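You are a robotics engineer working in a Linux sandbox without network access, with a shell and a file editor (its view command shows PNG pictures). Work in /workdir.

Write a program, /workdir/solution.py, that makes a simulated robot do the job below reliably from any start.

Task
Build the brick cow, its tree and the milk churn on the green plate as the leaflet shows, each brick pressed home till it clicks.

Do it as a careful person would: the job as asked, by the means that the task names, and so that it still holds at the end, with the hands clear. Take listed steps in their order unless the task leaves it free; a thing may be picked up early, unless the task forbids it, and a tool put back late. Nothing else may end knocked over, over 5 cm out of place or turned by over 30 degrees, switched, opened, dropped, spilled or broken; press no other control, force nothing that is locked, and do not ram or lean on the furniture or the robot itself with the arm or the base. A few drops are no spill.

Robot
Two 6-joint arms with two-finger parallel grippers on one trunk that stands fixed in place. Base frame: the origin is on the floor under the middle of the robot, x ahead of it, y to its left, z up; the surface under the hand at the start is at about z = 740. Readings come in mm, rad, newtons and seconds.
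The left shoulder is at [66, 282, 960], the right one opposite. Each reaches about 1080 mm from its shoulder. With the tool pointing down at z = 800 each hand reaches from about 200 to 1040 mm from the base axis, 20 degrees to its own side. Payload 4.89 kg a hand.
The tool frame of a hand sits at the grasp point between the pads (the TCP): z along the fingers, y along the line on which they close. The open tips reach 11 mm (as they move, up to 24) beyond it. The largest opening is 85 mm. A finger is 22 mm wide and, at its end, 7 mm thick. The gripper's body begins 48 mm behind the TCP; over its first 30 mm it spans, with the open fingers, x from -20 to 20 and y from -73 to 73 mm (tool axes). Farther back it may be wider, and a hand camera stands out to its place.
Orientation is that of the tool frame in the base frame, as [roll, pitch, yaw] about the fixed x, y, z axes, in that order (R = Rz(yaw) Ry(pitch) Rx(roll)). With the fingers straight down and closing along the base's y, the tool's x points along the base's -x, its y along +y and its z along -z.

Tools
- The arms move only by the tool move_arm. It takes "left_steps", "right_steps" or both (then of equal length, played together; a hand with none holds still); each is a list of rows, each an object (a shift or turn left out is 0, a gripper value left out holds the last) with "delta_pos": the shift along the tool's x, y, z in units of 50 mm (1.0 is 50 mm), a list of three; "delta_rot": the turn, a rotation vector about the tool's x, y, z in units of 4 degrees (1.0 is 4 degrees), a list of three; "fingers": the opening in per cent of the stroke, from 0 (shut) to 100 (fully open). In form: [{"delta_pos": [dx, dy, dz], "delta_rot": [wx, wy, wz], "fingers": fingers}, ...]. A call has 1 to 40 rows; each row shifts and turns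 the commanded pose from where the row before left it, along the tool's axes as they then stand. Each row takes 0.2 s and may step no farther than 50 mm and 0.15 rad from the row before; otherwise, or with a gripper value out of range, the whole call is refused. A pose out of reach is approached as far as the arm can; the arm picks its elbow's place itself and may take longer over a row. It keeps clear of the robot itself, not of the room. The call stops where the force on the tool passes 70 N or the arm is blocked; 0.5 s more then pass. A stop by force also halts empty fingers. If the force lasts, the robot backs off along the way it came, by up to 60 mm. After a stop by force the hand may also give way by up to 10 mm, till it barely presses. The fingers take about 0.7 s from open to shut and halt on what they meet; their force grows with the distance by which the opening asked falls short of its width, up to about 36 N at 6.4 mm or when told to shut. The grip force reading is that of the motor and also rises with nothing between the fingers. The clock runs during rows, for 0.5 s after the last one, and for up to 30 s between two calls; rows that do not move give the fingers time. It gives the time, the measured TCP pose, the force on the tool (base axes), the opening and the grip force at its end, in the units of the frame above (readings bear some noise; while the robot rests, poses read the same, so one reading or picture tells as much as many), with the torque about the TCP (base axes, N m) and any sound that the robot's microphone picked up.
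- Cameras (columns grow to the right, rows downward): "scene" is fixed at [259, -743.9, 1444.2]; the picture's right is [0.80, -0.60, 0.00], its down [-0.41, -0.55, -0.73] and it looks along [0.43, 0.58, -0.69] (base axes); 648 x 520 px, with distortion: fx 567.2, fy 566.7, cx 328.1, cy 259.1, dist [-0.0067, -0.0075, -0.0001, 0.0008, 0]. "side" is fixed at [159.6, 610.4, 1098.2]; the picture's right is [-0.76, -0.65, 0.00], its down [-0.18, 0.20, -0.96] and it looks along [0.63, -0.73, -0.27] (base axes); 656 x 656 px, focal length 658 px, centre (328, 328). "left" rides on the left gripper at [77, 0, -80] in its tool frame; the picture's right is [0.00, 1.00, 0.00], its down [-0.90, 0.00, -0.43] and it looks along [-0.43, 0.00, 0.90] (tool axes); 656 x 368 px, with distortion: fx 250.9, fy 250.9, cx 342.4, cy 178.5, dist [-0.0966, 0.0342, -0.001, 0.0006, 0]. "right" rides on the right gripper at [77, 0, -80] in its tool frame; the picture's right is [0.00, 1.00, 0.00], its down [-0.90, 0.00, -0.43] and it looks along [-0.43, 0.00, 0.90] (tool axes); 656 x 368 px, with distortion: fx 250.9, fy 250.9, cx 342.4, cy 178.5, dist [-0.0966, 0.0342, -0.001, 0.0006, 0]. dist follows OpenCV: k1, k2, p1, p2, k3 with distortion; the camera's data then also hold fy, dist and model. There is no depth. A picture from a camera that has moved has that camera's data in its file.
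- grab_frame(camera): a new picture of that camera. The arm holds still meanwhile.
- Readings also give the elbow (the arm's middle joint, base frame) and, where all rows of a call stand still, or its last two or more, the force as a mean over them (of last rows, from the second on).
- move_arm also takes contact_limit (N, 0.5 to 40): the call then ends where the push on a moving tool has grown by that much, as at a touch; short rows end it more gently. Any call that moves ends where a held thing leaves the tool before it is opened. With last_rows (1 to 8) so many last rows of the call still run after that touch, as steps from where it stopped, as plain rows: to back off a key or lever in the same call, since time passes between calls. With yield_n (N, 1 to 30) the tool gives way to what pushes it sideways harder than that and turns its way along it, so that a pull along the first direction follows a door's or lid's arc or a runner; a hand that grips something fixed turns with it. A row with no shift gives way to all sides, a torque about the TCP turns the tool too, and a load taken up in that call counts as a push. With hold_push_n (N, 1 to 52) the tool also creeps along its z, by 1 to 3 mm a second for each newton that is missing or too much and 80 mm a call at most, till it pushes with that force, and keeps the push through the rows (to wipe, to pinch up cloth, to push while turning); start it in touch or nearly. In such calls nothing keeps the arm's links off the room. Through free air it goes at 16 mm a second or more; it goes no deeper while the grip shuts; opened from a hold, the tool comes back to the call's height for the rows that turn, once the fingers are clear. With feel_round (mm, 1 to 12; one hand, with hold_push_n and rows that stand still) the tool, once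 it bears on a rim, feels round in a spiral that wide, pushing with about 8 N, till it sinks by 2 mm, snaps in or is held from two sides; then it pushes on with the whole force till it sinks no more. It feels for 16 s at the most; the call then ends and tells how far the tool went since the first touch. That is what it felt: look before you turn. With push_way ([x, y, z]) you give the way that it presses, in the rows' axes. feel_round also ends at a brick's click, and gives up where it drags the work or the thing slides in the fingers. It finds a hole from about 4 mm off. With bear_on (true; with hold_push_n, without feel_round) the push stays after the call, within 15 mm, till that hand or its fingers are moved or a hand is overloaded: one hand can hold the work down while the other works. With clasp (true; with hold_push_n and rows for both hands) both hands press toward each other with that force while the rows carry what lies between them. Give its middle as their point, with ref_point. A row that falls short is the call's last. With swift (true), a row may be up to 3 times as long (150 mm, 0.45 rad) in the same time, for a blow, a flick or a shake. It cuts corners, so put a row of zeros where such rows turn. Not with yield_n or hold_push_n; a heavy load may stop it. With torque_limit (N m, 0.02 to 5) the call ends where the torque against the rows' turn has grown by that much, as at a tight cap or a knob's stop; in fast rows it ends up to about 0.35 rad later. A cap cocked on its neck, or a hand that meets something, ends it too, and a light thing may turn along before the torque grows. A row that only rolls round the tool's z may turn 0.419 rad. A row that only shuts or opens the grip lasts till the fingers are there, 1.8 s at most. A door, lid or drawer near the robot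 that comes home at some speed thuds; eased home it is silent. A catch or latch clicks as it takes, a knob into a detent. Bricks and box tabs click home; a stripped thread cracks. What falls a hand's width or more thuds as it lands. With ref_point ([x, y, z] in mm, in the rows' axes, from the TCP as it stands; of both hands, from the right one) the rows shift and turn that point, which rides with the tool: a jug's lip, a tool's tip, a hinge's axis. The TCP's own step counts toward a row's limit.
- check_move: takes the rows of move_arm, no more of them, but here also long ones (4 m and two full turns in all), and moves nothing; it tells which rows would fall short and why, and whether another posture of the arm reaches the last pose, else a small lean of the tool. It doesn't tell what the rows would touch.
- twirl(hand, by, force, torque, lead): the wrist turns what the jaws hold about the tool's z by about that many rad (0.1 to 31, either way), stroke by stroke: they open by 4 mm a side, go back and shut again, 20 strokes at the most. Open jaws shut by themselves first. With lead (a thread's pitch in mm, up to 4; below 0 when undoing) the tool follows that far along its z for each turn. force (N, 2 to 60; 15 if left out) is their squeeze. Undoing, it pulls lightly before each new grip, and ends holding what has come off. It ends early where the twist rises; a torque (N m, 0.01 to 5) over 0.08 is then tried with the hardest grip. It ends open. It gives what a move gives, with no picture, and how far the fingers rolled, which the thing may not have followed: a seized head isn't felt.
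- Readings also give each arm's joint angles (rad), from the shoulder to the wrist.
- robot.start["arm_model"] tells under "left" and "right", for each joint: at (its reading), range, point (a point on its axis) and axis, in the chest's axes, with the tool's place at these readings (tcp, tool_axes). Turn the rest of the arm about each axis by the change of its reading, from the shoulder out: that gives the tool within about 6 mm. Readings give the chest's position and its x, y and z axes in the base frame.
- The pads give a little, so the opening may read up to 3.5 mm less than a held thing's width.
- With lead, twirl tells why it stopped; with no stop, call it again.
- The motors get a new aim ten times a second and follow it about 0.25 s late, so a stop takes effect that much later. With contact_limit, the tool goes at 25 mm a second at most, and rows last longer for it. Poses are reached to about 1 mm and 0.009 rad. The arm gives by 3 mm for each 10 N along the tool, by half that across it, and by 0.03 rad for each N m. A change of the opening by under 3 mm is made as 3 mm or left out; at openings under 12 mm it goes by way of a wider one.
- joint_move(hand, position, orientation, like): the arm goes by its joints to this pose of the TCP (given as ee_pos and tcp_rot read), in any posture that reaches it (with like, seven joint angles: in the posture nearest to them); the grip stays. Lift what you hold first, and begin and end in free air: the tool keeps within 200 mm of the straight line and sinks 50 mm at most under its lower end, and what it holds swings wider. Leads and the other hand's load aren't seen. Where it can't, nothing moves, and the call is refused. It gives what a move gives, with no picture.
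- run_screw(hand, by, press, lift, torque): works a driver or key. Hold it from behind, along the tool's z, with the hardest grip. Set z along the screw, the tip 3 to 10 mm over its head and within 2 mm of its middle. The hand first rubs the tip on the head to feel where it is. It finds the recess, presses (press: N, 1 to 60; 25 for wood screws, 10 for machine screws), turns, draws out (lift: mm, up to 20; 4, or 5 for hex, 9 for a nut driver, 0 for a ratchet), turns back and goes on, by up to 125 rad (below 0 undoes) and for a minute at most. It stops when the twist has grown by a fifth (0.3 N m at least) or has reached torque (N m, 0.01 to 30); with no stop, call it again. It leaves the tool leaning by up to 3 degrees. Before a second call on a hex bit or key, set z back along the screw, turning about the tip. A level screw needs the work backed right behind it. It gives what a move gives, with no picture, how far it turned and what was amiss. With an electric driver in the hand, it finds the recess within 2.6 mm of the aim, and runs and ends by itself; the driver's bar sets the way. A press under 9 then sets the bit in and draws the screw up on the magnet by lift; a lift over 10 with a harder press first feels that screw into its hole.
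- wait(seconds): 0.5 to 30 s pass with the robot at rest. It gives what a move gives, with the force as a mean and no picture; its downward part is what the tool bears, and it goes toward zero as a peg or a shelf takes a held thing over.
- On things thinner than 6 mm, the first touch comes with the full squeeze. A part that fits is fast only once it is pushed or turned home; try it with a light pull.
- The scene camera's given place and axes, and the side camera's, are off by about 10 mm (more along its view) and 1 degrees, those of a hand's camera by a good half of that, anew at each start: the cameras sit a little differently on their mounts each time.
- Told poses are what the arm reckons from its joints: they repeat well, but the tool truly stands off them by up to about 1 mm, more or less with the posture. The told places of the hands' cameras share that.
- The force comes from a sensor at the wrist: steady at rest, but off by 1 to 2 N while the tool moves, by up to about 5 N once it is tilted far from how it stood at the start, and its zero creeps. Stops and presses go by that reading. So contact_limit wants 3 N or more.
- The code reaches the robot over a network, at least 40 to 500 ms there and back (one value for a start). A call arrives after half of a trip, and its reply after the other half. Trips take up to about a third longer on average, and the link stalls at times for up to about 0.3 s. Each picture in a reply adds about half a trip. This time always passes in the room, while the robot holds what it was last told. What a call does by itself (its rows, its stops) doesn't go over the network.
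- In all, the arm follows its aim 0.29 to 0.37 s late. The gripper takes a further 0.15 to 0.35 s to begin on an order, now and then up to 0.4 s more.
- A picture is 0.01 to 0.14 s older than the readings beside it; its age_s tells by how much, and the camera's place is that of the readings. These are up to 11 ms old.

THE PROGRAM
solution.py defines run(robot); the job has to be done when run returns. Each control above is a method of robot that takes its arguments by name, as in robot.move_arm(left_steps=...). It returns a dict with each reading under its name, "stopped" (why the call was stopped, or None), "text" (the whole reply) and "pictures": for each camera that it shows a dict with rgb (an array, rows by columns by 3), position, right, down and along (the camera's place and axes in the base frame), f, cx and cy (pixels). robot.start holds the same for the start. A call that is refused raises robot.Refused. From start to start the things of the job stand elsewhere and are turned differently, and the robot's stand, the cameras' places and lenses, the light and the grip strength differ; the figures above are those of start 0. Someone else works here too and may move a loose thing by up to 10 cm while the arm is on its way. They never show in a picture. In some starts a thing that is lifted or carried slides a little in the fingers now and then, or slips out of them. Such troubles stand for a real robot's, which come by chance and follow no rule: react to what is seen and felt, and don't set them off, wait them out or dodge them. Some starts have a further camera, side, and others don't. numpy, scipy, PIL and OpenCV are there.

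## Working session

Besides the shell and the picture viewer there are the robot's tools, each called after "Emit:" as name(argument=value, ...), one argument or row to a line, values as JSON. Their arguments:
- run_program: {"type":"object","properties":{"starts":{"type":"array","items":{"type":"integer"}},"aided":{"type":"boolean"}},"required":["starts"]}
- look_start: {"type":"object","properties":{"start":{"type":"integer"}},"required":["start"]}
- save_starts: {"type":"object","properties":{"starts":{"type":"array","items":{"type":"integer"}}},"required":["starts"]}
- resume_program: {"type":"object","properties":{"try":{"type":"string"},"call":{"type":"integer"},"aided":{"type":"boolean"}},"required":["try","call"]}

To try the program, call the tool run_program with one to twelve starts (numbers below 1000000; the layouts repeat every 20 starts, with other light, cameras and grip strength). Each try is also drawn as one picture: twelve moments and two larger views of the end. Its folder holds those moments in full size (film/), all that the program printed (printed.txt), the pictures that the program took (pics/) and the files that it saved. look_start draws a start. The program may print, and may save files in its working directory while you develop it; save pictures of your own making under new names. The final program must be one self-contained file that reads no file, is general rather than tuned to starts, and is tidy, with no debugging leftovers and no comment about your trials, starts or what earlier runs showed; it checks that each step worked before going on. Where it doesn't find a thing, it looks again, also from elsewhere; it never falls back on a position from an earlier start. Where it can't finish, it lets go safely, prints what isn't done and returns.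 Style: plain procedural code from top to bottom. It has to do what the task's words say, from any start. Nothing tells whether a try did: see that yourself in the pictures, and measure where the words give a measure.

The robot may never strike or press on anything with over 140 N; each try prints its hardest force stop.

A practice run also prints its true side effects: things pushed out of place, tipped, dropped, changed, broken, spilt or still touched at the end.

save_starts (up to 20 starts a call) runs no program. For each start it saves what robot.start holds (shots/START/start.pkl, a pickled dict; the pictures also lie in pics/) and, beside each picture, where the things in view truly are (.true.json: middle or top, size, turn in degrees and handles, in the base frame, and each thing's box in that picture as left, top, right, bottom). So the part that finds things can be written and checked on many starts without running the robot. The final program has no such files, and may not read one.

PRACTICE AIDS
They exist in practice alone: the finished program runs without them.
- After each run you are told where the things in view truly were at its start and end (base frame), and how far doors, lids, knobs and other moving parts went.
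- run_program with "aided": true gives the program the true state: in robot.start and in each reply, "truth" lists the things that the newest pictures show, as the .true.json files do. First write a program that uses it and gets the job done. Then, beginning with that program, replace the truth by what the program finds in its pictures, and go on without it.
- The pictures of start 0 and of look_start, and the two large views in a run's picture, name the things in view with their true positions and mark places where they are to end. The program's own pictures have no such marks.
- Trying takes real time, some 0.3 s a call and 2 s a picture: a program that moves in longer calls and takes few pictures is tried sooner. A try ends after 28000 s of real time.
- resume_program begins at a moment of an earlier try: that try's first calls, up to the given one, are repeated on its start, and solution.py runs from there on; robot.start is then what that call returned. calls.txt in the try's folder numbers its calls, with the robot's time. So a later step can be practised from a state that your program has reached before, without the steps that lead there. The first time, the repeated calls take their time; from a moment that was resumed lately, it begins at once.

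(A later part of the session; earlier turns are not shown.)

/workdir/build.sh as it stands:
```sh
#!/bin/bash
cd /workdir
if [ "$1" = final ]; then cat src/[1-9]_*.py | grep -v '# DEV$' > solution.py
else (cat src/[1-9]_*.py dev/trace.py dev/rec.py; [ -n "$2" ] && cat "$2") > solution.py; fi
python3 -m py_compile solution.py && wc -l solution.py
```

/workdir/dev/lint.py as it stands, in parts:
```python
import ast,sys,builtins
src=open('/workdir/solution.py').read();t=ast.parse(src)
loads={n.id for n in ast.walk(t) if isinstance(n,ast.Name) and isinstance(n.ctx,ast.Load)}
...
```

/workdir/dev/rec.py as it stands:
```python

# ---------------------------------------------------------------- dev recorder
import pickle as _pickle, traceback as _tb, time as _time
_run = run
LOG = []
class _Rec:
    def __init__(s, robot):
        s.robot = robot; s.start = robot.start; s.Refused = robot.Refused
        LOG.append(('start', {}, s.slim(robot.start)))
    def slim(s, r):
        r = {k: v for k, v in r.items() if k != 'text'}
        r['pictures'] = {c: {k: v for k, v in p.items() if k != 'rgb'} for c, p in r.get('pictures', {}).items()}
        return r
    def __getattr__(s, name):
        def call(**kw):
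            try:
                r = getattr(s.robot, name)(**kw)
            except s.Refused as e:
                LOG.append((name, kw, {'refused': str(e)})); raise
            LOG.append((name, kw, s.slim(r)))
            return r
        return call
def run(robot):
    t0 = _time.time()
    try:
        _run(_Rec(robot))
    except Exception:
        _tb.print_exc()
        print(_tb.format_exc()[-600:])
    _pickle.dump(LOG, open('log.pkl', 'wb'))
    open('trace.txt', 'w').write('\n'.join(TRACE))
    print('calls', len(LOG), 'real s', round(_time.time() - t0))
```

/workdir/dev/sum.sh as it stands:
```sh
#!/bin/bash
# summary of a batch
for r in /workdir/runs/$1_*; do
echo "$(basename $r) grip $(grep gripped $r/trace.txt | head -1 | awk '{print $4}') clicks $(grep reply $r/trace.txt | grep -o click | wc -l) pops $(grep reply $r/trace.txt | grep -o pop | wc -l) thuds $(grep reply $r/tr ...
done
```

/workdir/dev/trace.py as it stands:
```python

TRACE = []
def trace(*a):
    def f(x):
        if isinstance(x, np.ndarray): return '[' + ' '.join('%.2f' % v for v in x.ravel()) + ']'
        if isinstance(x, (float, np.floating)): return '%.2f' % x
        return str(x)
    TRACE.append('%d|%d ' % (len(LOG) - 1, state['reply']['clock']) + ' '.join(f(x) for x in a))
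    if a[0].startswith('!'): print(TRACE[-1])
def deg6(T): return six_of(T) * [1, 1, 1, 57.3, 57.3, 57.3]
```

Emit:
run_program(
  starts=[312,313,314,315,316,317,318,319,324,323,325,322],
)

```text
start 312: the program ran to its end; ended at 951 s after 550 calls; force stops 0; side effects: none; picture: runs/039_start312/film.png
truly, at the start (base frame, mm): green base plate middle [688.0, -80.0, 745.0], turned -89.0 degrees; black two-by-two brick middle [769.0, 397.0, 752.0], turned 104.0 degrees; black two-by-two brick middle [503.0, -387.0, 752.0], turned -20.0 degrees; white two-by-two brick middle [527.0, -20.0, 752.0], turned -143.0 degrees; white two-by-two brick middle [498.0, 266.0, 752.0], turned -115.0 degrees; white two-by-six brick middle [587.0, 309.0, 752.0], turned -135.0 degrees; brown two-by-two brick middle [565.0, 190.0, 752.0], turned 11.0 degrees; white two-by-two brick middle [751.0, 139.0, 752.0], turned 79.0 degrees; brown two-by-three brick middle [651.0, 172.0, 752.0], turned -46.0 degrees; white two-by-four building plate middle [553.0, 109.0, 745.0], turned 66.0 degrees; red two-by-three brick middle [682.0, 73.0, 752.0], turned -68.0 degrees; white two-by-four brick middle [612.0, -440.0, 752.0], turned 171.0 degrees; brown two-by-four brick middle [502.0, 450.0, 752.0], turned -85.0 degrees; pink two-by-two sloped brick middle [523.0, -309.0, 752.0], turned 172.0 degrees; yellow round brick middle [617.0, -260.0, 752.0], turned 50.0 degrees; yellow round brick middle [661.0, -253.0, 752.0], turned 142.0 degrees
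truly, at the end (base frame, mm): green base plate middle [692.0, -82.0, 745.0], turned -90.0 degrees; black two-by-two brick middle [660.0, -65.0, 758.0], turned 90.0 degrees; black two-by-two brick middle [660.0, -1.0, 758.0], turned 0.0 degrees; white two-by-two brick middle [660.0, -65.0, 777.0], turned -90.0 degrees; white two-by-two brick middle [660.0, -33.0, 816.0], turned 180.0 degrees; white two-by-six brick middle [660.0, -33.0, 797.0], turned 90.0 degrees; brown two-by-two brick middle [660.0, -1.0, 816.0], turned 0.0 degrees; white two-by-two brick middle [660.0, -1.0, 777.0], turned 90.0 degrees; brown two-by-three brick middle [660.0, -73.0, 816.0], turned -90.0 degrees; white two-by-four building plate middle [660.0, -17.0, 829.0], turned -90.0 degrees; red two-by-three brick middle [660.0, -73.0, 835.0], turned -90.0 degrees; white two-by-four brick middle [660.0, -81.0, 854.0], turned -90.0 degrees; brown two-by-four brick middle [660.0, -65.0, 873.0], turned 180.0 degrees; pink two-by-two sloped brick middle [660.0, -97.0, 873.0], turned -90.0 degrees; yellow round brick middle [684.0, -74.0, 892.0], turned 62.0 degrees; yellow round brick middle [637.0, -73.0, 893.0], turned 154.0 degrees
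234|399 !no click white 2x2
The cow, the tree and the churn are built.
calls 551 real s 568

start 313: the program ran to its end; ended at 851 s after 502 calls; force stops 0; side effects: none; picture: runs/039_start313/film.png
truly, at the start (base frame, mm): green base plate middle [724.0, -218.0, 745.0], turned -7.0 degrees; black two-by-two brick middle [514.0, 86.0, 752.0], turned 32.0 degrees; black two-by-two brick middle [781.0, -106.0, 752.0], turned -148.0 degrees; white two-by-two brick middle [543.0, -370.0, 752.0], turned -45.0 degrees; white two-by-two brick middle [621.0, 198.0, 752.0], turned 24.0 degrees; white two-by-six brick middle [686.0, 11.0, 752.0], turned -138.0 degrees; brown two-by-two brick middle [557.0, -11.0, 752.0], turned 137.0 degrees; white two-by-two brick middle [623.0, 129.0, 752.0], turned -22.0 degrees; brown two-by-three brick middle [574.0, -177.0, 752.0], turned 22.0 degrees; white two-by-four building plate middle [710.0, 199.0, 745.0], turned -105.0 degrees; red two-by-three brick middle [568.0, -90.0, 752.0], turned 127.0 degrees; white two-by-four brick middle [834.0, -500.0, 752.0], turned -164.0 degrees; brown two-by-four brick middle [816.0, 164.0, 752.0], turned 53.0 degrees; pink two-by-two sloped brick middle [606.0, -650.0, 752.0], turned -87.0 degrees; yellow round brick middle [670.0, -331.0, 752.0], turned -119.0 degrees; yellow round brick middle [517.0, -248.0, 752.0], turned 63.0 degrees
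truly, at the end (base frame, mm): green base plate middle [726.0, -219.0, 745.0], turned -8.0 degrees; black two-by-two brick middle [810.0, -198.0, 758.0], turned -8.0 degrees; black two-by-two brick middle [746.0, -189.0, 758.0], turned 172.0 degrees; white two-by-two brick middle [747.0, -189.0, 777.0], turned -8.0 degrees; white two-by-two brick middle [810.0, -198.0, 777.0], turned -8.0 degrees; white two-by-six brick middle [778.0, -193.0, 797.0], turned 172.0 degrees; brown two-by-two brick middle [810.0, -197.0, 816.0], turned 82.0 degrees; white two-by-two brick middle [778.0, -193.0, 816.0], turned -97.0 degrees; brown two-by-three brick middle [739.0, -188.0, 816.0], turned -8.0 degrees; white two-by-four building plate middle [794.0, -195.0, 829.0], turned 172.0 degrees; red two-by-three brick middle [739.0, -188.0, 835.0], turned 172.0 degrees; white two-by-four brick middle [731.0, -187.0, 854.0], turned 172.0 degrees; brown two-by-four brick middle [747.0, -189.0, 873.0], turned 82.0 degrees; pink two-by-two sloped brick middle [715.0, -185.0, 873.0], turned 172.0 degrees; yellow round brick middle [736.0, -211.0, 893.0], turned -105.0 degrees; yellow round brick middle [742.0, -164.0, 893.0], turned 69.0 degrees
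The cow, the tree and the churn are built.
calls 503 real s 512

start 314: the program ran to its end; ended at 778 s after 525 calls; force stops 0; side effects: none; picture: runs/039_start314/film.png
truly, at the start (base frame, mm): green base plate middle [545.0, -100.0, 745.0], turned -174.0 degrees; black two-by-two brick middle [671.0, 230.0, 752.0], turned 113.0 degrees; black two-by-two brick middle [513.0, 75.0, 752.0], turned 76.0 degrees; white two-by-two brick middle [551.0, -319.0, 752.0], turned 172.0 degrees; white two-by-two brick middle [519.0, 372.0, 752.0], turned 96.0 degrees; white two-by-six brick middle [678.0, 81.0, 752.0], turned 14.0 degrees; brown two-by-two brick middle [570.0, 240.0, 752.0], turned 172.0 degrees; white two-by-two brick middle [482.0, 429.0, 752.0], turned -10.0 degrees; brown two-by-three brick middle [498.0, 231.0, 752.0], turned -162.0 degrees; white two-by-four building plate middle [426.0, 89.0, 745.0], turned 15.0 degrees; red two-by-three brick middle [585.0, 66.0, 752.0], turned -59.0 degrees; white two-by-four brick middle [457.0, -281.0, 752.0], turned -153.0 degrees; brown two-by-four brick middle [739.0, 218.0, 752.0], turned 78.0 degrees; pink two-by-two sloped brick middle [464.0, -487.0, 752.0], turned 105.0 degrees; yellow round brick middle [700.0, -305.0, 752.0], turned -95.0 degrees; yellow round brick middle [524.0, -496.0, 752.0], turned -155.0 degrees
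truly, at the end (base frame, mm): green base plate middle [544.0, -103.0, 745.0], turned -174.0 degrees; black two-by-two brick middle [556.0, -69.0, 758.0], turned 96.0 degrees; black two-by-two brick middle [620.0, -62.0, 758.0], turned 6.0 degrees; white two-by-two brick middle [588.0, -66.0, 816.0], turned -174.0 degrees; white two-by-two brick middle [620.0, -62.0, 777.0], turned 96.0 degrees; white two-by-six brick middle [588.0, -66.0, 797.0], turned 6.0 degrees; brown two-by-two brick middle [620.0, -62.0, 816.0], turned -174.0 degrees; white two-by-two brick middle [556.0, -69.0, 777.0], turned 6.0 degrees; brown two-by-three brick middle [549.0, -70.0, 816.0], turned -174.0 degrees; white two-by-four building plate middle [604.0, -64.0, 829.0], turned 6.0 degrees; red two-by-three brick middle [549.0, -70.0, 835.0], turned -174.0 degrees; white two-by-four brick middle [541.0, -71.0, 854.0], turned -174.0 degrees; brown two-by-four brick middle [557.0, -69.0, 873.0], turned -84.0 degrees; pink two-by-two sloped brick middle [525.0, -73.0, 873.0], turned -174.0 degrees; yellow round brick middle [546.0, -46.0, 893.0], turned -59.0 degrees; yellow round brick middle [551.0, -94.0, 893.0], turned -98.0 degrees
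The cow, the tree and the churn are built.
calls 526 real s 509

start 315: the program ran to its end; ended at 1038 s after 696 calls; force stops 0; side effects: none; picture: runs/039_start315/film.png
truly, at the start (base frame, mm): green base plate middle [690.0, -174.0, 745.0], turned -84.0 degrees; black two-by-two brick middle [805.0, -125.0, 752.0], turned -70.0 degrees; black two-by-two brick middle [592.0, -384.0, 752.0], turned -35.0 degrees; white two-by-two brick middle [753.0, -387.0, 752.0], turned -24.0 degrees; white two-by-two brick middle [853.0, 20.0, 752.0], turned 24.0 degrees; white two-by-six brick middle [732.0, 32.0, 752.0], turned 79.0 degrees; brown two-by-two brick middle [814.0, 141.0, 752.0], turned 142.0 degrees; white two-by-two brick middle [866.0, 338.0, 752.0], turned 70.0 degrees; brown two-by-three brick middle [625.0, -33.0, 752.0], turned 161.0 degrees; white two-by-four building plate middle [624.0, 171.0, 745.0], turned -170.0 degrees; red two-by-three brick middle [577.0, -96.0, 752.0], turned 4.0 degrees; white two-by-four brick middle [570.0, -188.0, 752.0], turned -91.0 degrees; brown two-by-four brick middle [633.0, 282.0, 752.0], turned -131.0 degrees; pink two-by-two sloped brick middle [844.0, -277.0, 752.0], turned 89.0 degrees; yellow round brick middle [782.0, -338.0, 752.0], turned -19.0 degrees; yellow round brick middle [562.0, -478.0, 752.0], turned -66.0 degrees
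truly, at the end (base frame, mm): green base plate middle [688.0, -175.0, 745.0], turned -84.0 degrees; black two-by-two brick middle [647.0, -99.0, 758.0], turned -84.0 degrees; black two-by-two brick middle [654.0, -163.0, 758.0], turned 6.0 degrees; white two-by-two brick middle [647.0, -99.0, 777.0], turned 6.0 degrees; white two-by-two brick middle [651.0, -131.0, 816.0], turned -84.0 degrees; white two-by-six brick middle [651.0, -131.0, 797.0], turned 96.0 degrees; brown two-by-two brick middle [647.0, -99.0, 816.0], turned -174.0 degrees; white two-by-two brick middle [654.0, -163.0, 777.0], turned 96.0 degrees; brown two-by-three brick middle [656.0, -170.0, 816.0], turned 96.0 degrees; white two-by-four building plate middle [649.0, -115.0, 829.0], turned 96.0 degrees; red two-by-three brick middle [656.0, -171.0, 835.0], turned -84.0 degrees; white two-by-four brick middle [657.0, -179.0, 854.0], turned -84.0 degrees; brown two-by-four brick middle [655.0, -163.0, 873.0], turned -174.0 degrees; pink two-by-two sloped brick middle [659.0, -194.0, 873.0], turned -84.0 degrees; yellow round brick middle [680.0, -168.0, 893.0], turned -13.0 degrees; yellow round brick middle [632.0, -173.0, 893.0], turned -39.0 degrees
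138|195 !dropped white 2x2
140|197 !search [691.60 -98.40]
152|208 !voted white 2x2 [708.00 -158.00 755.60] 4.17
164|228 !standing white 2x2 white 2x2 [704.00 -155.00]
164|228 !righting right width 31.80 approach [0.00 0.00 -1.00] release [0.00 0.00 -1.00] up [0.00 0.00 1.00] at [840.00 -70.00 739.60]
190|269 !plate found [690.00 -174.00 739.60 0.00 0.00 -84.41]
231|326 !put back white 2x2
365|520 !put back red 2x3
457|675 !put back brown 2x4
508|759 !no click pink slope
669|996 !put back lime 2x2
The cow, the tree and the churn are built.
calls 697 real s 606

start 316: the program ran to its end; ended at 834 s after 532 calls; force stops 0; side effects: none; picture: runs/039_start316/film.png
truly, at the start (base frame, mm): green base plate middle [644.0, -161.0, 745.0], turned -89.0 degrees; black two-by-two brick middle [774.0, 269.0, 752.0], turned 8.0 degrees; black two-by-two brick middle [679.0, -22.0, 752.0], turned 180.0 degrees; white two-by-two brick middle [644.0, -350.0, 752.0], turned 175.0 degrees; white two-by-two brick middle [712.0, 250.0, 752.0], turned 166.0 degrees; white two-by-six brick middle [721.0, 150.0, 752.0], turned 18.0 degrees; brown two-by-two brick middle [580.0, 56.0, 752.0], turned -146.0 degrees; white two-by-two brick middle [762.0, -87.0, 752.0], turned 28.0 degrees; brown two-by-three brick middle [665.0, 38.0, 752.0], turned -173.0 degrees; white two-by-four building plate middle [529.0, 258.0, 745.0], turned -116.0 degrees; red two-by-three brick middle [758.0, -171.0, 752.0], turned 143.0 degrees; white two-by-four brick middle [576.0, -305.0, 752.0], turned -168.0 degrees; brown two-by-four brick middle [847.0, 306.0, 752.0], turned 175.0 degrees; pink two-by-two sloped brick middle [783.0, -293.0, 752.0], turned -2.0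 degrees; yellow round brick middle [836.0, -346.0, 752.0], turned 50.0 degrees; yellow round brick middle [524.0, -14.0, 752.0], turned 171.0 degrees
truly, at the end (base frame, mm): green base plate middle [643.0, -163.0, 745.0], turned -89.0 degrees; black two-by-two brick middle [611.0, -148.0, 758.0], turned 1.0 degrees; black two-by-two brick middle [610.0, -84.0, 758.0], turned -179.0 degrees; white two-by-two brick middle [610.0, -116.0, 816.0], turned -89.0 degrees; white two-by-two brick middle [610.0, -84.0, 777.0], turned -179.0 degrees; white two-by-six brick middle [610.0, -116.0, 797.0], turned -89.0 degrees; brown two-by-two brick middle [610.0, -84.0, 816.0], turned -89.0 degrees; white two-by-two brick middle [611.0, -148.0, 777.0], turned 91.0 degrees; brown two-by-three brick middle [611.0, -156.0, 816.0], turned -89.0 degrees; white two-by-four building plate middle [610.0, -100.0, 829.0], turned -89.0 degrees; red two-by-three brick middle [611.0, -156.0, 835.0], turned -89.0 degrees; white two-by-four brick middle [612.0, -164.0, 854.0], turned -89.0 degrees; brown two-by-four brick middle [612.0, -148.0, 873.0], turned -179.0 degrees; pink two-by-two sloped brick middle [612.0, -180.0, 874.0], turned -89.0 degrees; yellow round brick middle [588.0, -156.0, 893.0], turned 65.0 degrees; yellow round brick middle [636.0, -155.0, 892.0], turned -175.0 degrees
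83|126 !search [679.00 -22.00]
163|242 !no click white 2x2
The cow, the tree and the churn are built.
calls 533 real s 535

start 317: the program ran to its end; ended at 912 s after 546 calls; force stops 0; side effects: none; picture: runs/039_start317/film.png
truly, at the start (base frame, mm): green base plate middle [552.0, -174.0, 745.0], turned -4.0 degrees; black two-by-two brick middle [644.0, 246.0, 752.0], turned -4.0 degrees; black two-by-two brick middle [540.0, -425.0, 752.0], turned -29.0 degrees; white two-by-two brick middle [478.0, -455.0, 752.0], turned 96.0 degrees; white two-by-two brick middle [554.0, -52.0, 752.0], turned -163.0 degrees; white two-by-six brick middle [429.0, 128.0, 752.0], turned -90.0 degrees; brown two-by-two brick middle [646.0, 90.0, 752.0], turned 152.0 degrees; white two-by-two brick middle [550.0, 10.0, 752.0], turned -149.0 degrees; brown two-by-three brick middle [473.0, 32.0, 752.0], turned -113.0 degrees; white two-by-four building plate middle [497.0, 214.0, 745.0], turned -8.0 degrees; red two-by-three brick middle [651.0, 4.0, 752.0], turned -178.0 degrees; white two-by-four brick middle [648.0, -306.0, 752.0], turned 159.0 degrees; brown two-by-four brick middle [569.0, 100.0, 752.0], turned 58.0 degrees; pink two-by-two sloped brick middle [598.0, -662.0, 752.0], turned 155.0 degrees; yellow round brick middle [514.0, -287.0, 752.0], turned -56.0 degrees; yellow round brick middle [707.0, -482.0, 752.0], turned 137.0 degrees
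truly, at the end (base frame, mm): green base plate middle [550.0, -173.0, 745.0], turned -5.0 degrees; black two-by-two brick middle [568.0, -142.0, 758.0], turned -5.0 degrees; black two-by-two brick middle [632.0, -148.0, 758.0], turned -5.0 degrees; white two-by-two brick middle [600.0, -145.0, 816.0], turned 85.0 degrees; white two-by-two brick middle [568.0, -142.0, 777.0], turned -95.0 degrees; white two-by-six brick middle [600.0, -145.0, 796.0], turned -5.0 degrees; brown two-by-two brick middle [632.0, -148.0, 816.0], turned 175.0 degrees; white two-by-two brick middle [632.0, -148.0, 777.0], turned -95.0 degrees; brown two-by-three brick middle [560.0, -142.0, 816.0], turned 175.0 degrees; white two-by-four building plate middle [616.0, -146.0, 829.0], turned -5.0 degrees; red two-by-three brick middle [560.0, -142.0, 835.0], turned 175.0 degrees; white two-by-four brick middle [552.0, -141.0, 854.0], turned 175.0 degrees; brown two-by-four brick middle [568.0, -142.0, 873.0], turned 85.0 degrees; pink two-by-two sloped brick middle [536.0, -140.0, 873.0], turned 175.0 degrees; yellow round brick middle [562.0, -118.0, 893.0], turned -23.0 degrees; yellow round brick middle [558.0, -165.0, 892.0], turned -168.0 degrees
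315|510 !no click white 2x4 plate
The cow, the tree and the churn are built.
calls 547 real s 555

start 318: the program ran to its end; ended at 977 s after 632 calls; force stops 0; side effects: none; picture: runs/039_start318/film.png
truly, at the start (base frame, mm): green base plate middle [709.0, -159.0, 745.0], turned -87.0 degrees; black two-by-two brick middle [594.0, 241.0, 752.0], turned 82.0 degrees; black two-by-two brick middle [907.0, -334.0, 752.0], turned 124.0 degrees; white two-by-two brick middle [721.0, -294.0, 752.0], turned -4.0 degrees; white two-by-two brick middle [612.0, 139.0, 752.0], turned 163.0 degrees; white two-by-six brick middle [790.0, 223.0, 752.0], turned 169.0 degrees; brown two-by-two brick middle [714.0, 140.0, 752.0], turned -38.0 degrees; white two-by-two brick middle [631.0, 8.0, 752.0], turned -17.0 degrees; brown two-by-three brick middle [908.0, -8.0, 752.0], turned -108.0 degrees; white two-by-four building plate middle [787.0, 43.0, 745.0], turned -156.0 degrees; red two-by-three brick middle [593.0, -74.0, 752.0], turned -119.0 degrees; white two-by-four brick middle [679.0, -459.0, 752.0], turned -47.0 degrees; brown two-by-four brick middle [684.0, 16.0, 752.0], turned -91.0 degrees; pink two-by-two sloped brick middle [644.0, -303.0, 752.0], turned -174.0 degrees; yellow round brick middle [617.0, -354.0, 752.0], turned 55.0 degrees; yellow round brick middle [715.0, -337.0, 752.0], turned -144.0 degrees
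truly, at the end (base frame, mm): green base plate middle [712.0, -160.0, 745.0], turned -87.0 degrees; black two-by-two brick middle [679.0, -145.0, 758.0], turned 3.0 degrees; black two-by-two brick middle [675.0, -81.0, 758.0], turned 93.0 degrees; white two-by-two brick middle [675.0, -81.0, 777.0], turned 3.0 degrees; white two-by-two brick middle [679.0, -145.0, 777.0], turned 93.0 degrees; white two-by-six brick middle [677.0, -113.0, 797.0], turned 93.0 degrees; brown two-by-two brick middle [676.0, -81.0, 816.0], turned 3.0 degrees; white two-by-two brick middle [677.0, -113.0, 816.0], turned -87.0 degrees; brown two-by-three brick middle [679.0, -153.0, 816.0], turned 93.0 degrees; white two-by-four building plate middle [676.0, -97.0, 829.0], turned -87.0 degrees; red two-by-three brick middle [680.0, -153.0, 835.0], turned -87.0 degrees; white two-by-four brick middle [680.0, -161.0, 854.0], turned 93.0 degrees; brown two-by-four brick middle [679.0, -145.0, 873.0], turned -177.0 degrees; pink two-by-two sloped brick middle [681.0, -177.0, 873.0], turned -87.0 degrees; yellow round brick middle [704.0, -152.0, 893.0], turned 58.0 degrees; yellow round brick middle [656.0, -155.0, 893.0], turned -141.0 degrees
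177|272 !no click white 2x2
191|290 !no click from above white 2x2
486|741 !no click yellow round
486|741 !put back yellow round
The cow, the tree and the churn are built.
calls 633 real s 584

start 319: the program ran to its end; ended at 1079 s after 668 calls; force stops 0; side effects: none; picture: runs/039_start319/film.png
truly, at the start (base frame, mm): green base plate middle [504.0, 26.0, 745.0], turned -1.0 degrees; black two-by-two brick middle [656.0, 133.0, 752.0], turned -105.0 degrees; black two-by-two brick middle [559.0, -203.0, 752.0], turned 172.0 degrees; white two-by-two brick middle [682.0, -294.0, 752.0], turned -87.0 degrees; white two-by-two brick middle [511.0, 426.0, 752.0], turned 124.0 degrees; white two-by-six brick middle [760.0, 89.0, 752.0], turned -123.0 degrees; brown two-by-two brick middle [553.0, 227.0, 752.0], turned 5.0 degrees; white two-by-two brick middle [530.0, 294.0, 752.0], turned -42.0 degrees; brown two-by-three brick middle [544.0, 148.0, 752.0], turned -43.0 degrees; white two-by-four building plate middle [713.0, -79.0, 745.0], turned 42.0 degrees; red two-by-three brick middle [607.0, -118.0, 752.0], turned 162.0 degrees; white two-by-four brick middle [481.0, -91.0, 752.0], turned -89.0 degrees; brown two-by-four brick middle [768.0, 222.0, 752.0], turned -48.0 degrees; pink two-by-two sloped brick middle [528.0, -344.0, 752.0], turned -125.0 degrees; yellow round brick middle [495.0, -163.0, 752.0], turned -151.0 degrees; yellow round brick middle [526.0, -397.0, 752.0], turned 3.0 degrees
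truly, at the end (base frame, mm): green base plate middle [504.0, 27.0, 745.0], turned -1.0 degrees; black two-by-two brick middle [520.0, 58.0, 758.0], turned 179.0 degrees; black two-by-two brick middle [584.0, 57.0, 758.0], turned 179.0 degrees; white two-by-two brick middle [584.0, 57.0, 777.0], turned -91.0 degrees; white two-by-two brick middle [520.0, 58.0, 777.0], turned 89.0 degrees; white two-by-six brick middle [552.0, 58.0, 797.0], turned 179.0 degrees; brown two-by-two brick middle [584.0, 57.0, 816.0], turned -1.0 degrees; white two-by-two brick middle [552.0, 58.0, 816.0], turned -1.0 degrees; brown two-by-three brick middle [512.0, 59.0, 816.0], turned -1.0 degrees; white two-by-four building plate middle [568.0, 58.0, 829.0], turned -1.0 degrees; red two-by-three brick middle [512.0, 59.0, 835.0], turned 179.0 degrees; white two-by-four brick middle [504.0, 59.0, 854.0], turned -1.0 degrees; brown two-by-four brick middle [520.0, 59.0, 873.0], turned -91.0 degrees; pink two-by-two sloped brick middle [488.0, 59.0, 873.0], turned 179.0 degrees; yellow round brick middle [513.0, 83.0, 893.0], turned -135.0 degrees; yellow round brick middle [512.0, 35.0, 893.0], turned 49.0 degrees
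161|255 !put back white 2x2
371|577 !dropped pink slope
371|577 !search [528.40 -154.10]
383|589 !voted pink slope [552.00 -266.00 743.73] 4.90
395|612 !lying pink slope [552.00 -266.00 747.73] 9.67 misfit 3.37 centre [546.81 -262.88 745.88] up [0.53 -0.37 -0.76] x [-0.63 0.43 -0.65]
395|612 !righting right width 31.80 approach [-0.59 0.40 -0.71] release [0.58 -0.40 -0.71] up [0.63 -0.43 0.65] at [548.51 -255.80 751.84]
423|661 !search [551.00 -258.00]
550|879 !dropped brown round
550|879 !search [527.80 233.90]
621|999 !put back lime 2x2
636|1031 !dropped lime 2x2
636|1031 !search [592.90 -295.50]
The cow, the tree and the churn are built.
calls 669 real s 649

start 324: the program ran to its end; ended at 926 s after 616 calls; force stops 0; side effects: none; picture: runs/039_start324/film.png
truly, at the start (base frame, mm): green base plate middle [558.0, -150.0, 745.0], turned -89.0 degrees; black two-by-two brick middle [698.0, -210.0, 752.0], turned 148.0 degrees; black two-by-two brick middle [451.0, -384.0, 752.0], turned -39.0 degrees; white two-by-two brick middle [427.0, -80.0, 752.0], turned 155.0 degrees; white two-by-two brick middle [675.0, -147.0, 752.0], turned -173.0 degrees; white two-by-six brick middle [495.0, 225.0, 752.0], turned 81.0 degrees; brown two-by-two brick middle [684.0, -10.0, 752.0], turned -132.0 degrees; white two-by-two brick middle [630.0, 69.0, 752.0], turned -178.0 degrees; brown two-by-three brick middle [692.0, 217.0, 752.0], turned -9.0 degrees; white two-by-four building plate middle [435.0, 388.0, 745.0], turned -142.0 degrees; red two-by-three brick middle [485.0, 47.0, 752.0], turned 178.0 degrees; white two-by-four brick middle [631.0, -324.0, 752.0], turned -10.0 degrees; brown two-by-four brick middle [518.0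, 350.0, 752.0], turned 118.0 degrees; pink two-by-two sloped brick middle [599.0, -465.0, 752.0], turned 134.0 degrees; yellow round brick middle [531.0, -295.0, 752.0], turned 142.0 degrees; yellow round brick middle [589.0, -592.0, 752.0], turned 85.0 degrees
truly, at the end (base frame, mm): green base plate middle [556.0, -153.0, 745.0], turned -89.0 degrees; black two-by-two brick middle [589.0, -168.0, 758.0], turned -179.0 degrees; black two-by-two brick middle [590.0, -232.0, 758.0], turned 1.0 degrees; white two-by-two brick middle [589.0, -200.0, 816.0], turned -89.0 degrees; white two-by-two brick middle [590.0, -232.0, 777.0], turned -179.0 degrees; white two-by-six brick middle [589.0, -200.0, 797.0], turned 91.0 degrees; brown two-by-two brick middle [590.0, -232.0, 816.0], turned -179.0 degrees; white two-by-two brick middle [589.0, -168.0, 777.0], turned -179.0 degrees; brown two-by-three brick middle [589.0, -160.0, 816.0], turned -89.0 degrees; white two-by-four building plate middle [590.0, -216.0, 829.0], turned 91.0 degrees; red two-by-three brick middle [589.0, -160.0, 835.0], turned 91.0 degrees; white two-by-four brick middle [588.0, -152.0, 854.0], turned 91.0 degrees; brown two-by-four brick middle [589.0, -168.0, 873.0], turned -179.0 degrees; pink two-by-two sloped brick middle [588.0, -136.0, 873.0], turned 91.0 degrees; yellow round brick middle [564.0, -161.0, 892.0], turned 168.0 degrees; yellow round brick middle [612.0, -160.0, 893.0], turned 118.0 degrees
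235|324 !dropped white 2x2
237|326 !search [586.90 -155.70]
249|338 !voted white 2x2 [536.79 -132.66 755.12] 3.86
261|357 !standing white 2x2 white 2x2 [537.00 -133.00]
261|357 !righting left width 31.80 approach [-0.00 0.00 -1.00] release [-0.00 -0.00 -1.00] up [0.00 0.00 1.00] at [720.00 -130.00 739.12]
289|406 !plate found [559.00 -151.00 739.12 0.00 0.00 91.60]
436|634 !put back pink slope
The cow, the tree and the churn are built.
calls 617 real s 594

start 323: the program ran to its end; ended at 1032 s after 571 calls; force stops 0; side effects: none; picture: runs/039_start323/film.png
truly, at the start (base frame, mm): green base plate middle [762.0, -158.0, 745.0], turned -93.0 degrees; black two-by-two brick middle [646.0, -135.0, 752.0], turned -118.0 degrees; black two-by-two brick middle [642.0, -304.0, 752.0], turned 130.0 degrees; white two-by-two brick middle [878.0, -377.0, 752.0], turned 23.0 degrees; white two-by-two brick middle [816.0, 83.0, 752.0], turned -141.0 degrees; white two-by-six brick middle [871.0, 302.0, 752.0], turned -167.0 degrees; brown two-by-two brick middle [892.0, 137.0, 752.0], turned 177.0 degrees; white two-by-two brick middle [922.0, 47.0, 752.0], turned -25.0 degrees; brown two-by-three brick middle [635.0, 47.0, 752.0], turned 73.0 degrees; white two-by-four building plate middle [631.0, 157.0, 745.0], turned -54.0 degrees; red two-by-three brick middle [731.0, 14.0, 752.0], turned -2.0 degrees; white two-by-four brick middle [828.0, -577.0, 752.0], turned 51.0 degrees; brown two-by-four brick middle [734.0, 316.0, 752.0], turned 74.0 degrees; pink two-by-two sloped brick middle [625.0, -230.0, 752.0], turned 80.0 degrees; yellow round brick middle [891.0, -326.0, 752.0], turned -152.0 degrees; yellow round brick middle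 [731.0, -575.0, 752.0], turned 155.0 degrees
truly, at the end (base frame, mm): green base plate middle [762.0, -154.0, 745.0], turned -94.0 degrees; black two-by-two brick middle [731.0, -136.0, 758.0], turned -94.0 degrees; black two-by-two brick middle [735.0, -72.0, 758.0], turned 176.0 degrees; white two-by-two brick middle [735.0, -72.0, 777.0], turned -4.0 degrees; white two-by-two brick middle [731.0, -136.0, 777.0], turned -94.0 degrees; white two-by-six brick middle [733.0, -104.0, 796.0], turned 86.0 degrees; brown two-by-two brick middle [735.0, -72.0, 816.0], turned 176.0 degrees; white two-by-two brick middle [733.0, -104.0, 816.0], turned -94.0 degrees; brown two-by-three brick middle [731.0, -144.0, 816.0], turned 86.0 degrees; white two-by-four building plate middle [735.0, -88.0, 829.0], turned -94.0 degrees; red two-by-three brick middle [731.0, -144.0, 835.0], turned -94.0 degrees; white two-by-four brick middle [731.0, -152.0, 854.0], turned 86.0 degrees; brown two-by-four brick middle [732.0, -136.0, 873.0], turned -4.0 degrees; pink two-by-two sloped brick middle [730.0, -168.0, 873.0], turned -94.0 degrees; yellow round brick middle [755.0, -145.0, 892.0], turned -143.0 degrees; yellow round brick middle [708.0, -142.0, 893.0], turned 169.0 degrees
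83|150 !search [642.00 -305.00]
397|703 !no click yellow round
397|703 !put back yellow round
The cow, the tree and the churn are built.
calls 572 real s 597

start 325: the program ran to its end; ended at 1105 s after 597 calls; force stops 0; side effects: none; picture: runs/039_start325/film.png
truly, at the start (base frame, mm): green base plate middle [845.0, -119.0, 745.0], turned -117.0 degrees; black two-by-two brick middle [707.0, -11.0, 752.0], turned 95.0 degrees; black two-by-two brick middle [820.0, -315.0, 752.0], turned 153.0 degrees; white two-by-two brick middle [757.0, -601.0, 752.0], turned -29.0 degrees; white two-by-two brick middle [672.0, 285.0, 752.0], turned -172.0 degrees; white two-by-six brick middle [960.0, 198.0, 752.0], turned -4.0 degrees; brown two-by-two brick middle [758.0, 78.0, 752.0], turned -80.0 degrees; white two-by-two brick middle [815.0, 126.0, 752.0], turned -14.0 degrees; brown two-by-three brick middle [817.0, 245.0, 752.0], turned 65.0 degrees; white two-by-four building plate middle [836.0, 378.0, 745.0], turned 107.0 degrees; red two-by-three brick middle [894.0, 92.0, 752.0], turned 53.0 degrees; white two-by-four brick middle [742.0, -305.0, 752.0], turned 5.0 degrees; brown two-by-four brick middle [646.0, 111.0, 752.0], turned -33.0 degrees; pink two-by-two sloped brick middle [888.0, -270.0, 752.0], turned -111.0 degrees; yellow round brick middle [674.0, -456.0, 752.0], turned -172.0 degrees; yellow round brick middle [723.0, -460.0, 752.0], turned -91.0 degrees
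truly, at the end (base frame, mm): green base plate middle [846.0, -119.0, 745.0], turned -117.0 degrees; black two-by-two brick middle [853.0, -33.0, 758.0], turned 64.0 degrees; black two-by-two brick middle [824.0, -90.0, 758.0], turned 153.0 degrees; white two-by-two brick middle [853.0, -33.0, 777.0], turned -27.0 degrees; white two-by-two brick middle [839.0, -62.0, 816.0], turned -117.0 degrees; white two-by-six brick middle [839.0, -62.0, 797.0], turned 63.0 degrees; brown two-by-two brick middle [853.0, -33.0, 816.0], turned -117.0 degrees; white two-by-two brick middle [824.0, -90.0, 777.0], turned -27.0 degrees; brown two-by-three brick middle [821.0, -98.0, 816.0], turned 63.0 degrees; white two-by-four building plate middle [846.0, -48.0, 829.0], turned -117.0 degrees; red two-by-three brick middle [821.0, -98.0, 835.0], turned 63.0 degrees; white two-by-four brick middle [817.0, -105.0, 854.0], turned 63.0 degrees; brown two-by-four brick middle [825.0, -90.0, 873.0], turned -27.0 degrees; pink two-by-two sloped brick middle [810.0, -119.0, 874.0], turned -117.0 degrees; yellow round brick middle [800.0, -87.0, 893.0], turned -160.0 degrees; yellow round brick middle [843.0, -108.0, 893.0], turned -57.0 degrees
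90|158 !put back black 2x2
The cow, the tree and the churn are built.
calls 598 real s 622

start 322: the program ran to its end; ended at 1175 s after 614 calls; force stops 0; side effects: none; picture: runs/039_start322/film.png
truly, at the start (base frame, mm): green base plate middle [739.0, -240.0, 745.0], turned 5.0 degrees; black two-by-two brick middle [533.0, -205.0, 752.0], turned 116.0 degrees; black two-by-two brick middle [473.0, -107.0, 752.0], turned 135.0 degrees; white two-by-two brick middle [772.0, -90.0, 752.0], turned 75.0 degrees; white two-by-two brick middle [703.0, -9.0, 752.0], turned 46.0 degrees; white two-by-six brick middle [592.0, 134.0, 752.0], turned 64.0 degrees; brown two-by-two brick middle [650.0, 281.0, 752.0], turned -30.0 degrees; white two-by-two brick middle [501.0, 333.0, 752.0], turned -142.0 degrees; brown two-by-three brick middle [488.0, 49.0, 752.0], turned 133.0 degrees; white two-by-four building plate middle [572.0, -90.0, 745.0], turned 139.0 degrees; red two-by-three brick middle [670.0, -126.0, 752.0], turned 93.0 degrees; white two-by-four brick middle [577.0, -576.0, 752.0], turned 67.0 degrees; brown two-by-four brick middle [775.0, 190.0, 752.0], turned 127.0 degrees; pink two-by-two sloped brick middle [521.0, -280.0, 752.0], turned -26.0 degrees; yellow round brick middle [497.0, -367.0, 752.0], turned 156.0 degrees; yellow round brick middle [748.0, -612.0, 752.0], turned -85.0 degrees
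truly, at the end (base frame, mm): green base plate middle [739.0, -239.0, 745.0], turned 4.0 degrees; black two-by-two brick middle [817.0, -201.0, 758.0], turned 94.0 degrees; black two-by-two brick middle [753.0, -206.0, 758.0], turned 94.0 degrees; white two-by-two brick middle [753.0, -206.0, 777.0], turned 94.0 degrees; white two-by-two brick middle [817.0, -201.0, 777.0], turned 4.0 degrees; white two-by-six brick middle [785.0, -203.0, 797.0], turned 4.0 degrees; brown two-by-two brick middle [817.0, -201.0, 816.0], turned 3.0 degrees; white two-by-two brick middle [785.0, -203.0, 816.0], turned 94.0 degrees; brown two-by-three brick middle [745.0, -206.0, 816.0], turned -176.0 degrees; white two-by-four building plate middle [801.0, -202.0, 829.0], turned -176.0 degrees; red two-by-three brick middle [745.0, -206.0, 835.0], turned 4.0 degrees; white two-by-four brick middle [737.0, -206.0, 854.0], turned -176.0 degrees; brown two-by-four brick middle [753.0, -205.0, 873.0], turned 94.0 degrees; pink two-by-two sloped brick middle [721.0, -207.0, 873.0], turned -176.0 degrees; yellow round brick middle [747.0, -230.0, 893.0], turned 160.0 degrees; yellow round brick middle [744.0, -182.0, 893.0], turned -51.0 degrees
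133|242 !put back white 2x2
172|311 !put back white 2x2
275|519 !put back white 2x2
452|856 !no click yellow round
452|856 !put back yellow round
The cow, the tree and the churn are built.
calls 615 real s 637
```

```bash
cd /workdir && cp -r src dev/src_039; dev/sum.sh 039 | cut -c1-62; grep -A14 "no click white 2x2" runs/039_start318/trace.txt | cut -c1-110 | grep -v "rim\|plate \["
```

```text
039_start312 grip 37.80 clicks 20 pops 0 thuds 0 t 545|937: 23
039_start313 grip 26.90 clicks 20 pops 0 thuds 0 t 498|843: 
039_start314 grip 33.80 clicks 20 pops 0 thuds 0 t 520|766: 
039_start315 grip 23.60 clicks 20 pops 0 thuds 0 t 692|1031: 1
039_start316 grip 35.90 clicks 20 pops 0 thuds 0 t 528|827: 16
039_start317 grip 24.30 clicks 20 pops 0 thuds 0 t 542|904: 31
039_start318 grip 25.70 clicks 20 pops 0 thuds 0 t 628|969: 17
039_start319 grip 30.90 clicks 20 pops 0 thuds 3 t 664|1072: 1
039_start322 grip 28.90 clicks 20 pops 0 thuds 0 t 610|1167: 1
039_start323 grip 21.70 clicks 20 pops 0 thuds 0 t 567|1023: 3
039_start324 grip 32.50 clicks 20 pops 0 thuds 0 t 612|918: 23
039_start325 grip 24.70 clicks 20 pops 0 thuds 0 t 593|1096: 9
177|272 !no click white 2x2
184|282  press 6.00 h 4.11 F 7.00 side [0.42 -1.72] xy [-0.04 0.17]
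185|283  press 8.00 h 4.01 F 11.10 side [0.96 -2.84] xy [-0.04 0.27]
186|284  press 10.00 h 4.01 F 15.40 side [1.30 -4.16] xy [-0.04 0.37]
187|285  press 12.00 h 3.91 F 19.60 side [1.42 -5.67] xy [-0.13 0.47]
188|286  press 14.00 h 3.91 F 24.10 side [1.89 -6.39] xy [-0.13 0.57]
191|290 !no click from above white 2x2
191|290 PLAN 3 white 2x2 right direct 0.30 at [678.00 -145.31] grasp [0.00 0.00 0.00] tilt 0.00
193|291 sight white 2x2 scan 0.87 fit 0.90 moved [0.03 -1.48 0.03 0.27]
197|298 gripped 31.60 24.50 off [0.27 0.38 0.54 0.01 -0.17 0.21] seen [-0.30 -0.13 -0.08] 0.80 free [0.65 -0.7
200|300 plate stays 9733 0.91
204|310 reply None stopped in row 13 (right hand): the force on the tool changed by as much as
204|310 set down [-0.16 -0.04 0.08 0.00 0.00 -0.00] [-0.30 0.20 0.70]
```

```bash
cd /workdir && ./build.sh final && python3 dev/lint.py | cut -c1-60; awk 'length>125' solution.py | wc -l; grep -n "trace\|deg6\|DEV\|open(\|pickle\|truth" solution.py | head; grep -n "print(" solution.py; python3 - <<'E'
import re
s=open('/workdir/solution.py').read()
for m in re.finditer(r'[^\n]\n\n(# -{20}|def )',s): print('one blank before', s[m.start():m.end()+60].replace('\n','|'))
E
```

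```text
1845 solution.py
unused top {'run'}
{'foot': 8, 'search area': 2, 'rightings': 4, 'table': 25, '
triple blank []
0
1837:        print('The robot refused a move:', refusal)
1845:    print('Not done: ' + ', '.join(undone) if undone else 'The cow, the tree and the churn are built.')
one blank before s||def frame(position, rotation):|    pose = np.eye(4)|    pose[:3,
one blank before s||def forearm_end(hand, pose):|    """Where the wrist begins for t
one blank before s||def ring_layer(view, uv, inner, outer, reach):|    """How much e
one blank before )||# ---------------------------------------------------------------- looking round||
one blank before d||def survey_height():|    return max([state['table'] + 190] + [po
one blank before g||def seat_of(step):|    """A leaflet step's pose in the plate's f
one blank before t||def viewpoints(hand, pose, skin, aheads=(40, 25, 10, -5), ups=(3
one blank before n||def rays_of(view):|    """For each pixel, its line of sight in t
one blank before b||def add_part(step):|    """Does one step of the leaflet. True on
```

```bash
cd /workdir && tail -c 120 src/3_see.py | cat -A | tail -3; echo >> src/3_see.py; ./build.sh final; grep -n -B3 "looking round" solution.py | cut -c1-80; cp solution.py dev/final_040.py; head -c 600 runs/039_start312/calls.txt; grep -c click runs/039_start312/calls.txt
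```

```text
ted[column]][1]})$
    trace('stock', len(found), len(state['loose']), 'of', 20 - len(state['built']), missing())  # DEV$
1846 solution.py
757-            state['loose'].append({'kind': wanted[column], 'pose': found[row
758-
759-
760:# ---------------------------------------------------------------- looking r
1 2.4 s move_arm
2 4.6 s move_arm
3 4.9 s grab_frame
4 6.9 s move_arm
5 7.2 s grab_frame
6 9.2 s move_arm
7 9.5 s grab_frame
8 11.5 s move_arm
9 11.8 s grab_frame
10 13.7 s move_arm
11 14.0 s grab_frame
12 16.6 s move_arm
13 16.9 s grab_frame
14 18.9 s move_arm
15 19.2 s grab_frame
16 21.1 s move_arm
17 21.4 s grab_frame
18 23.5 s move_arm
19 23.8 s grab_frame
20 25.8 s move_arm
21 26.1 s grab_frame
22 28.7 s move_arm
23 29.0 s grab_frame
24 31.0 s move_arm
25 31.3 s grab_frame
26 33.4 s move_arm
27 33.7 s grab_frame
28 35.7 s move_arm
29 36.0 s grab_frame
30 38.0 s move_arm
31 38.3 s grab_fra0
```

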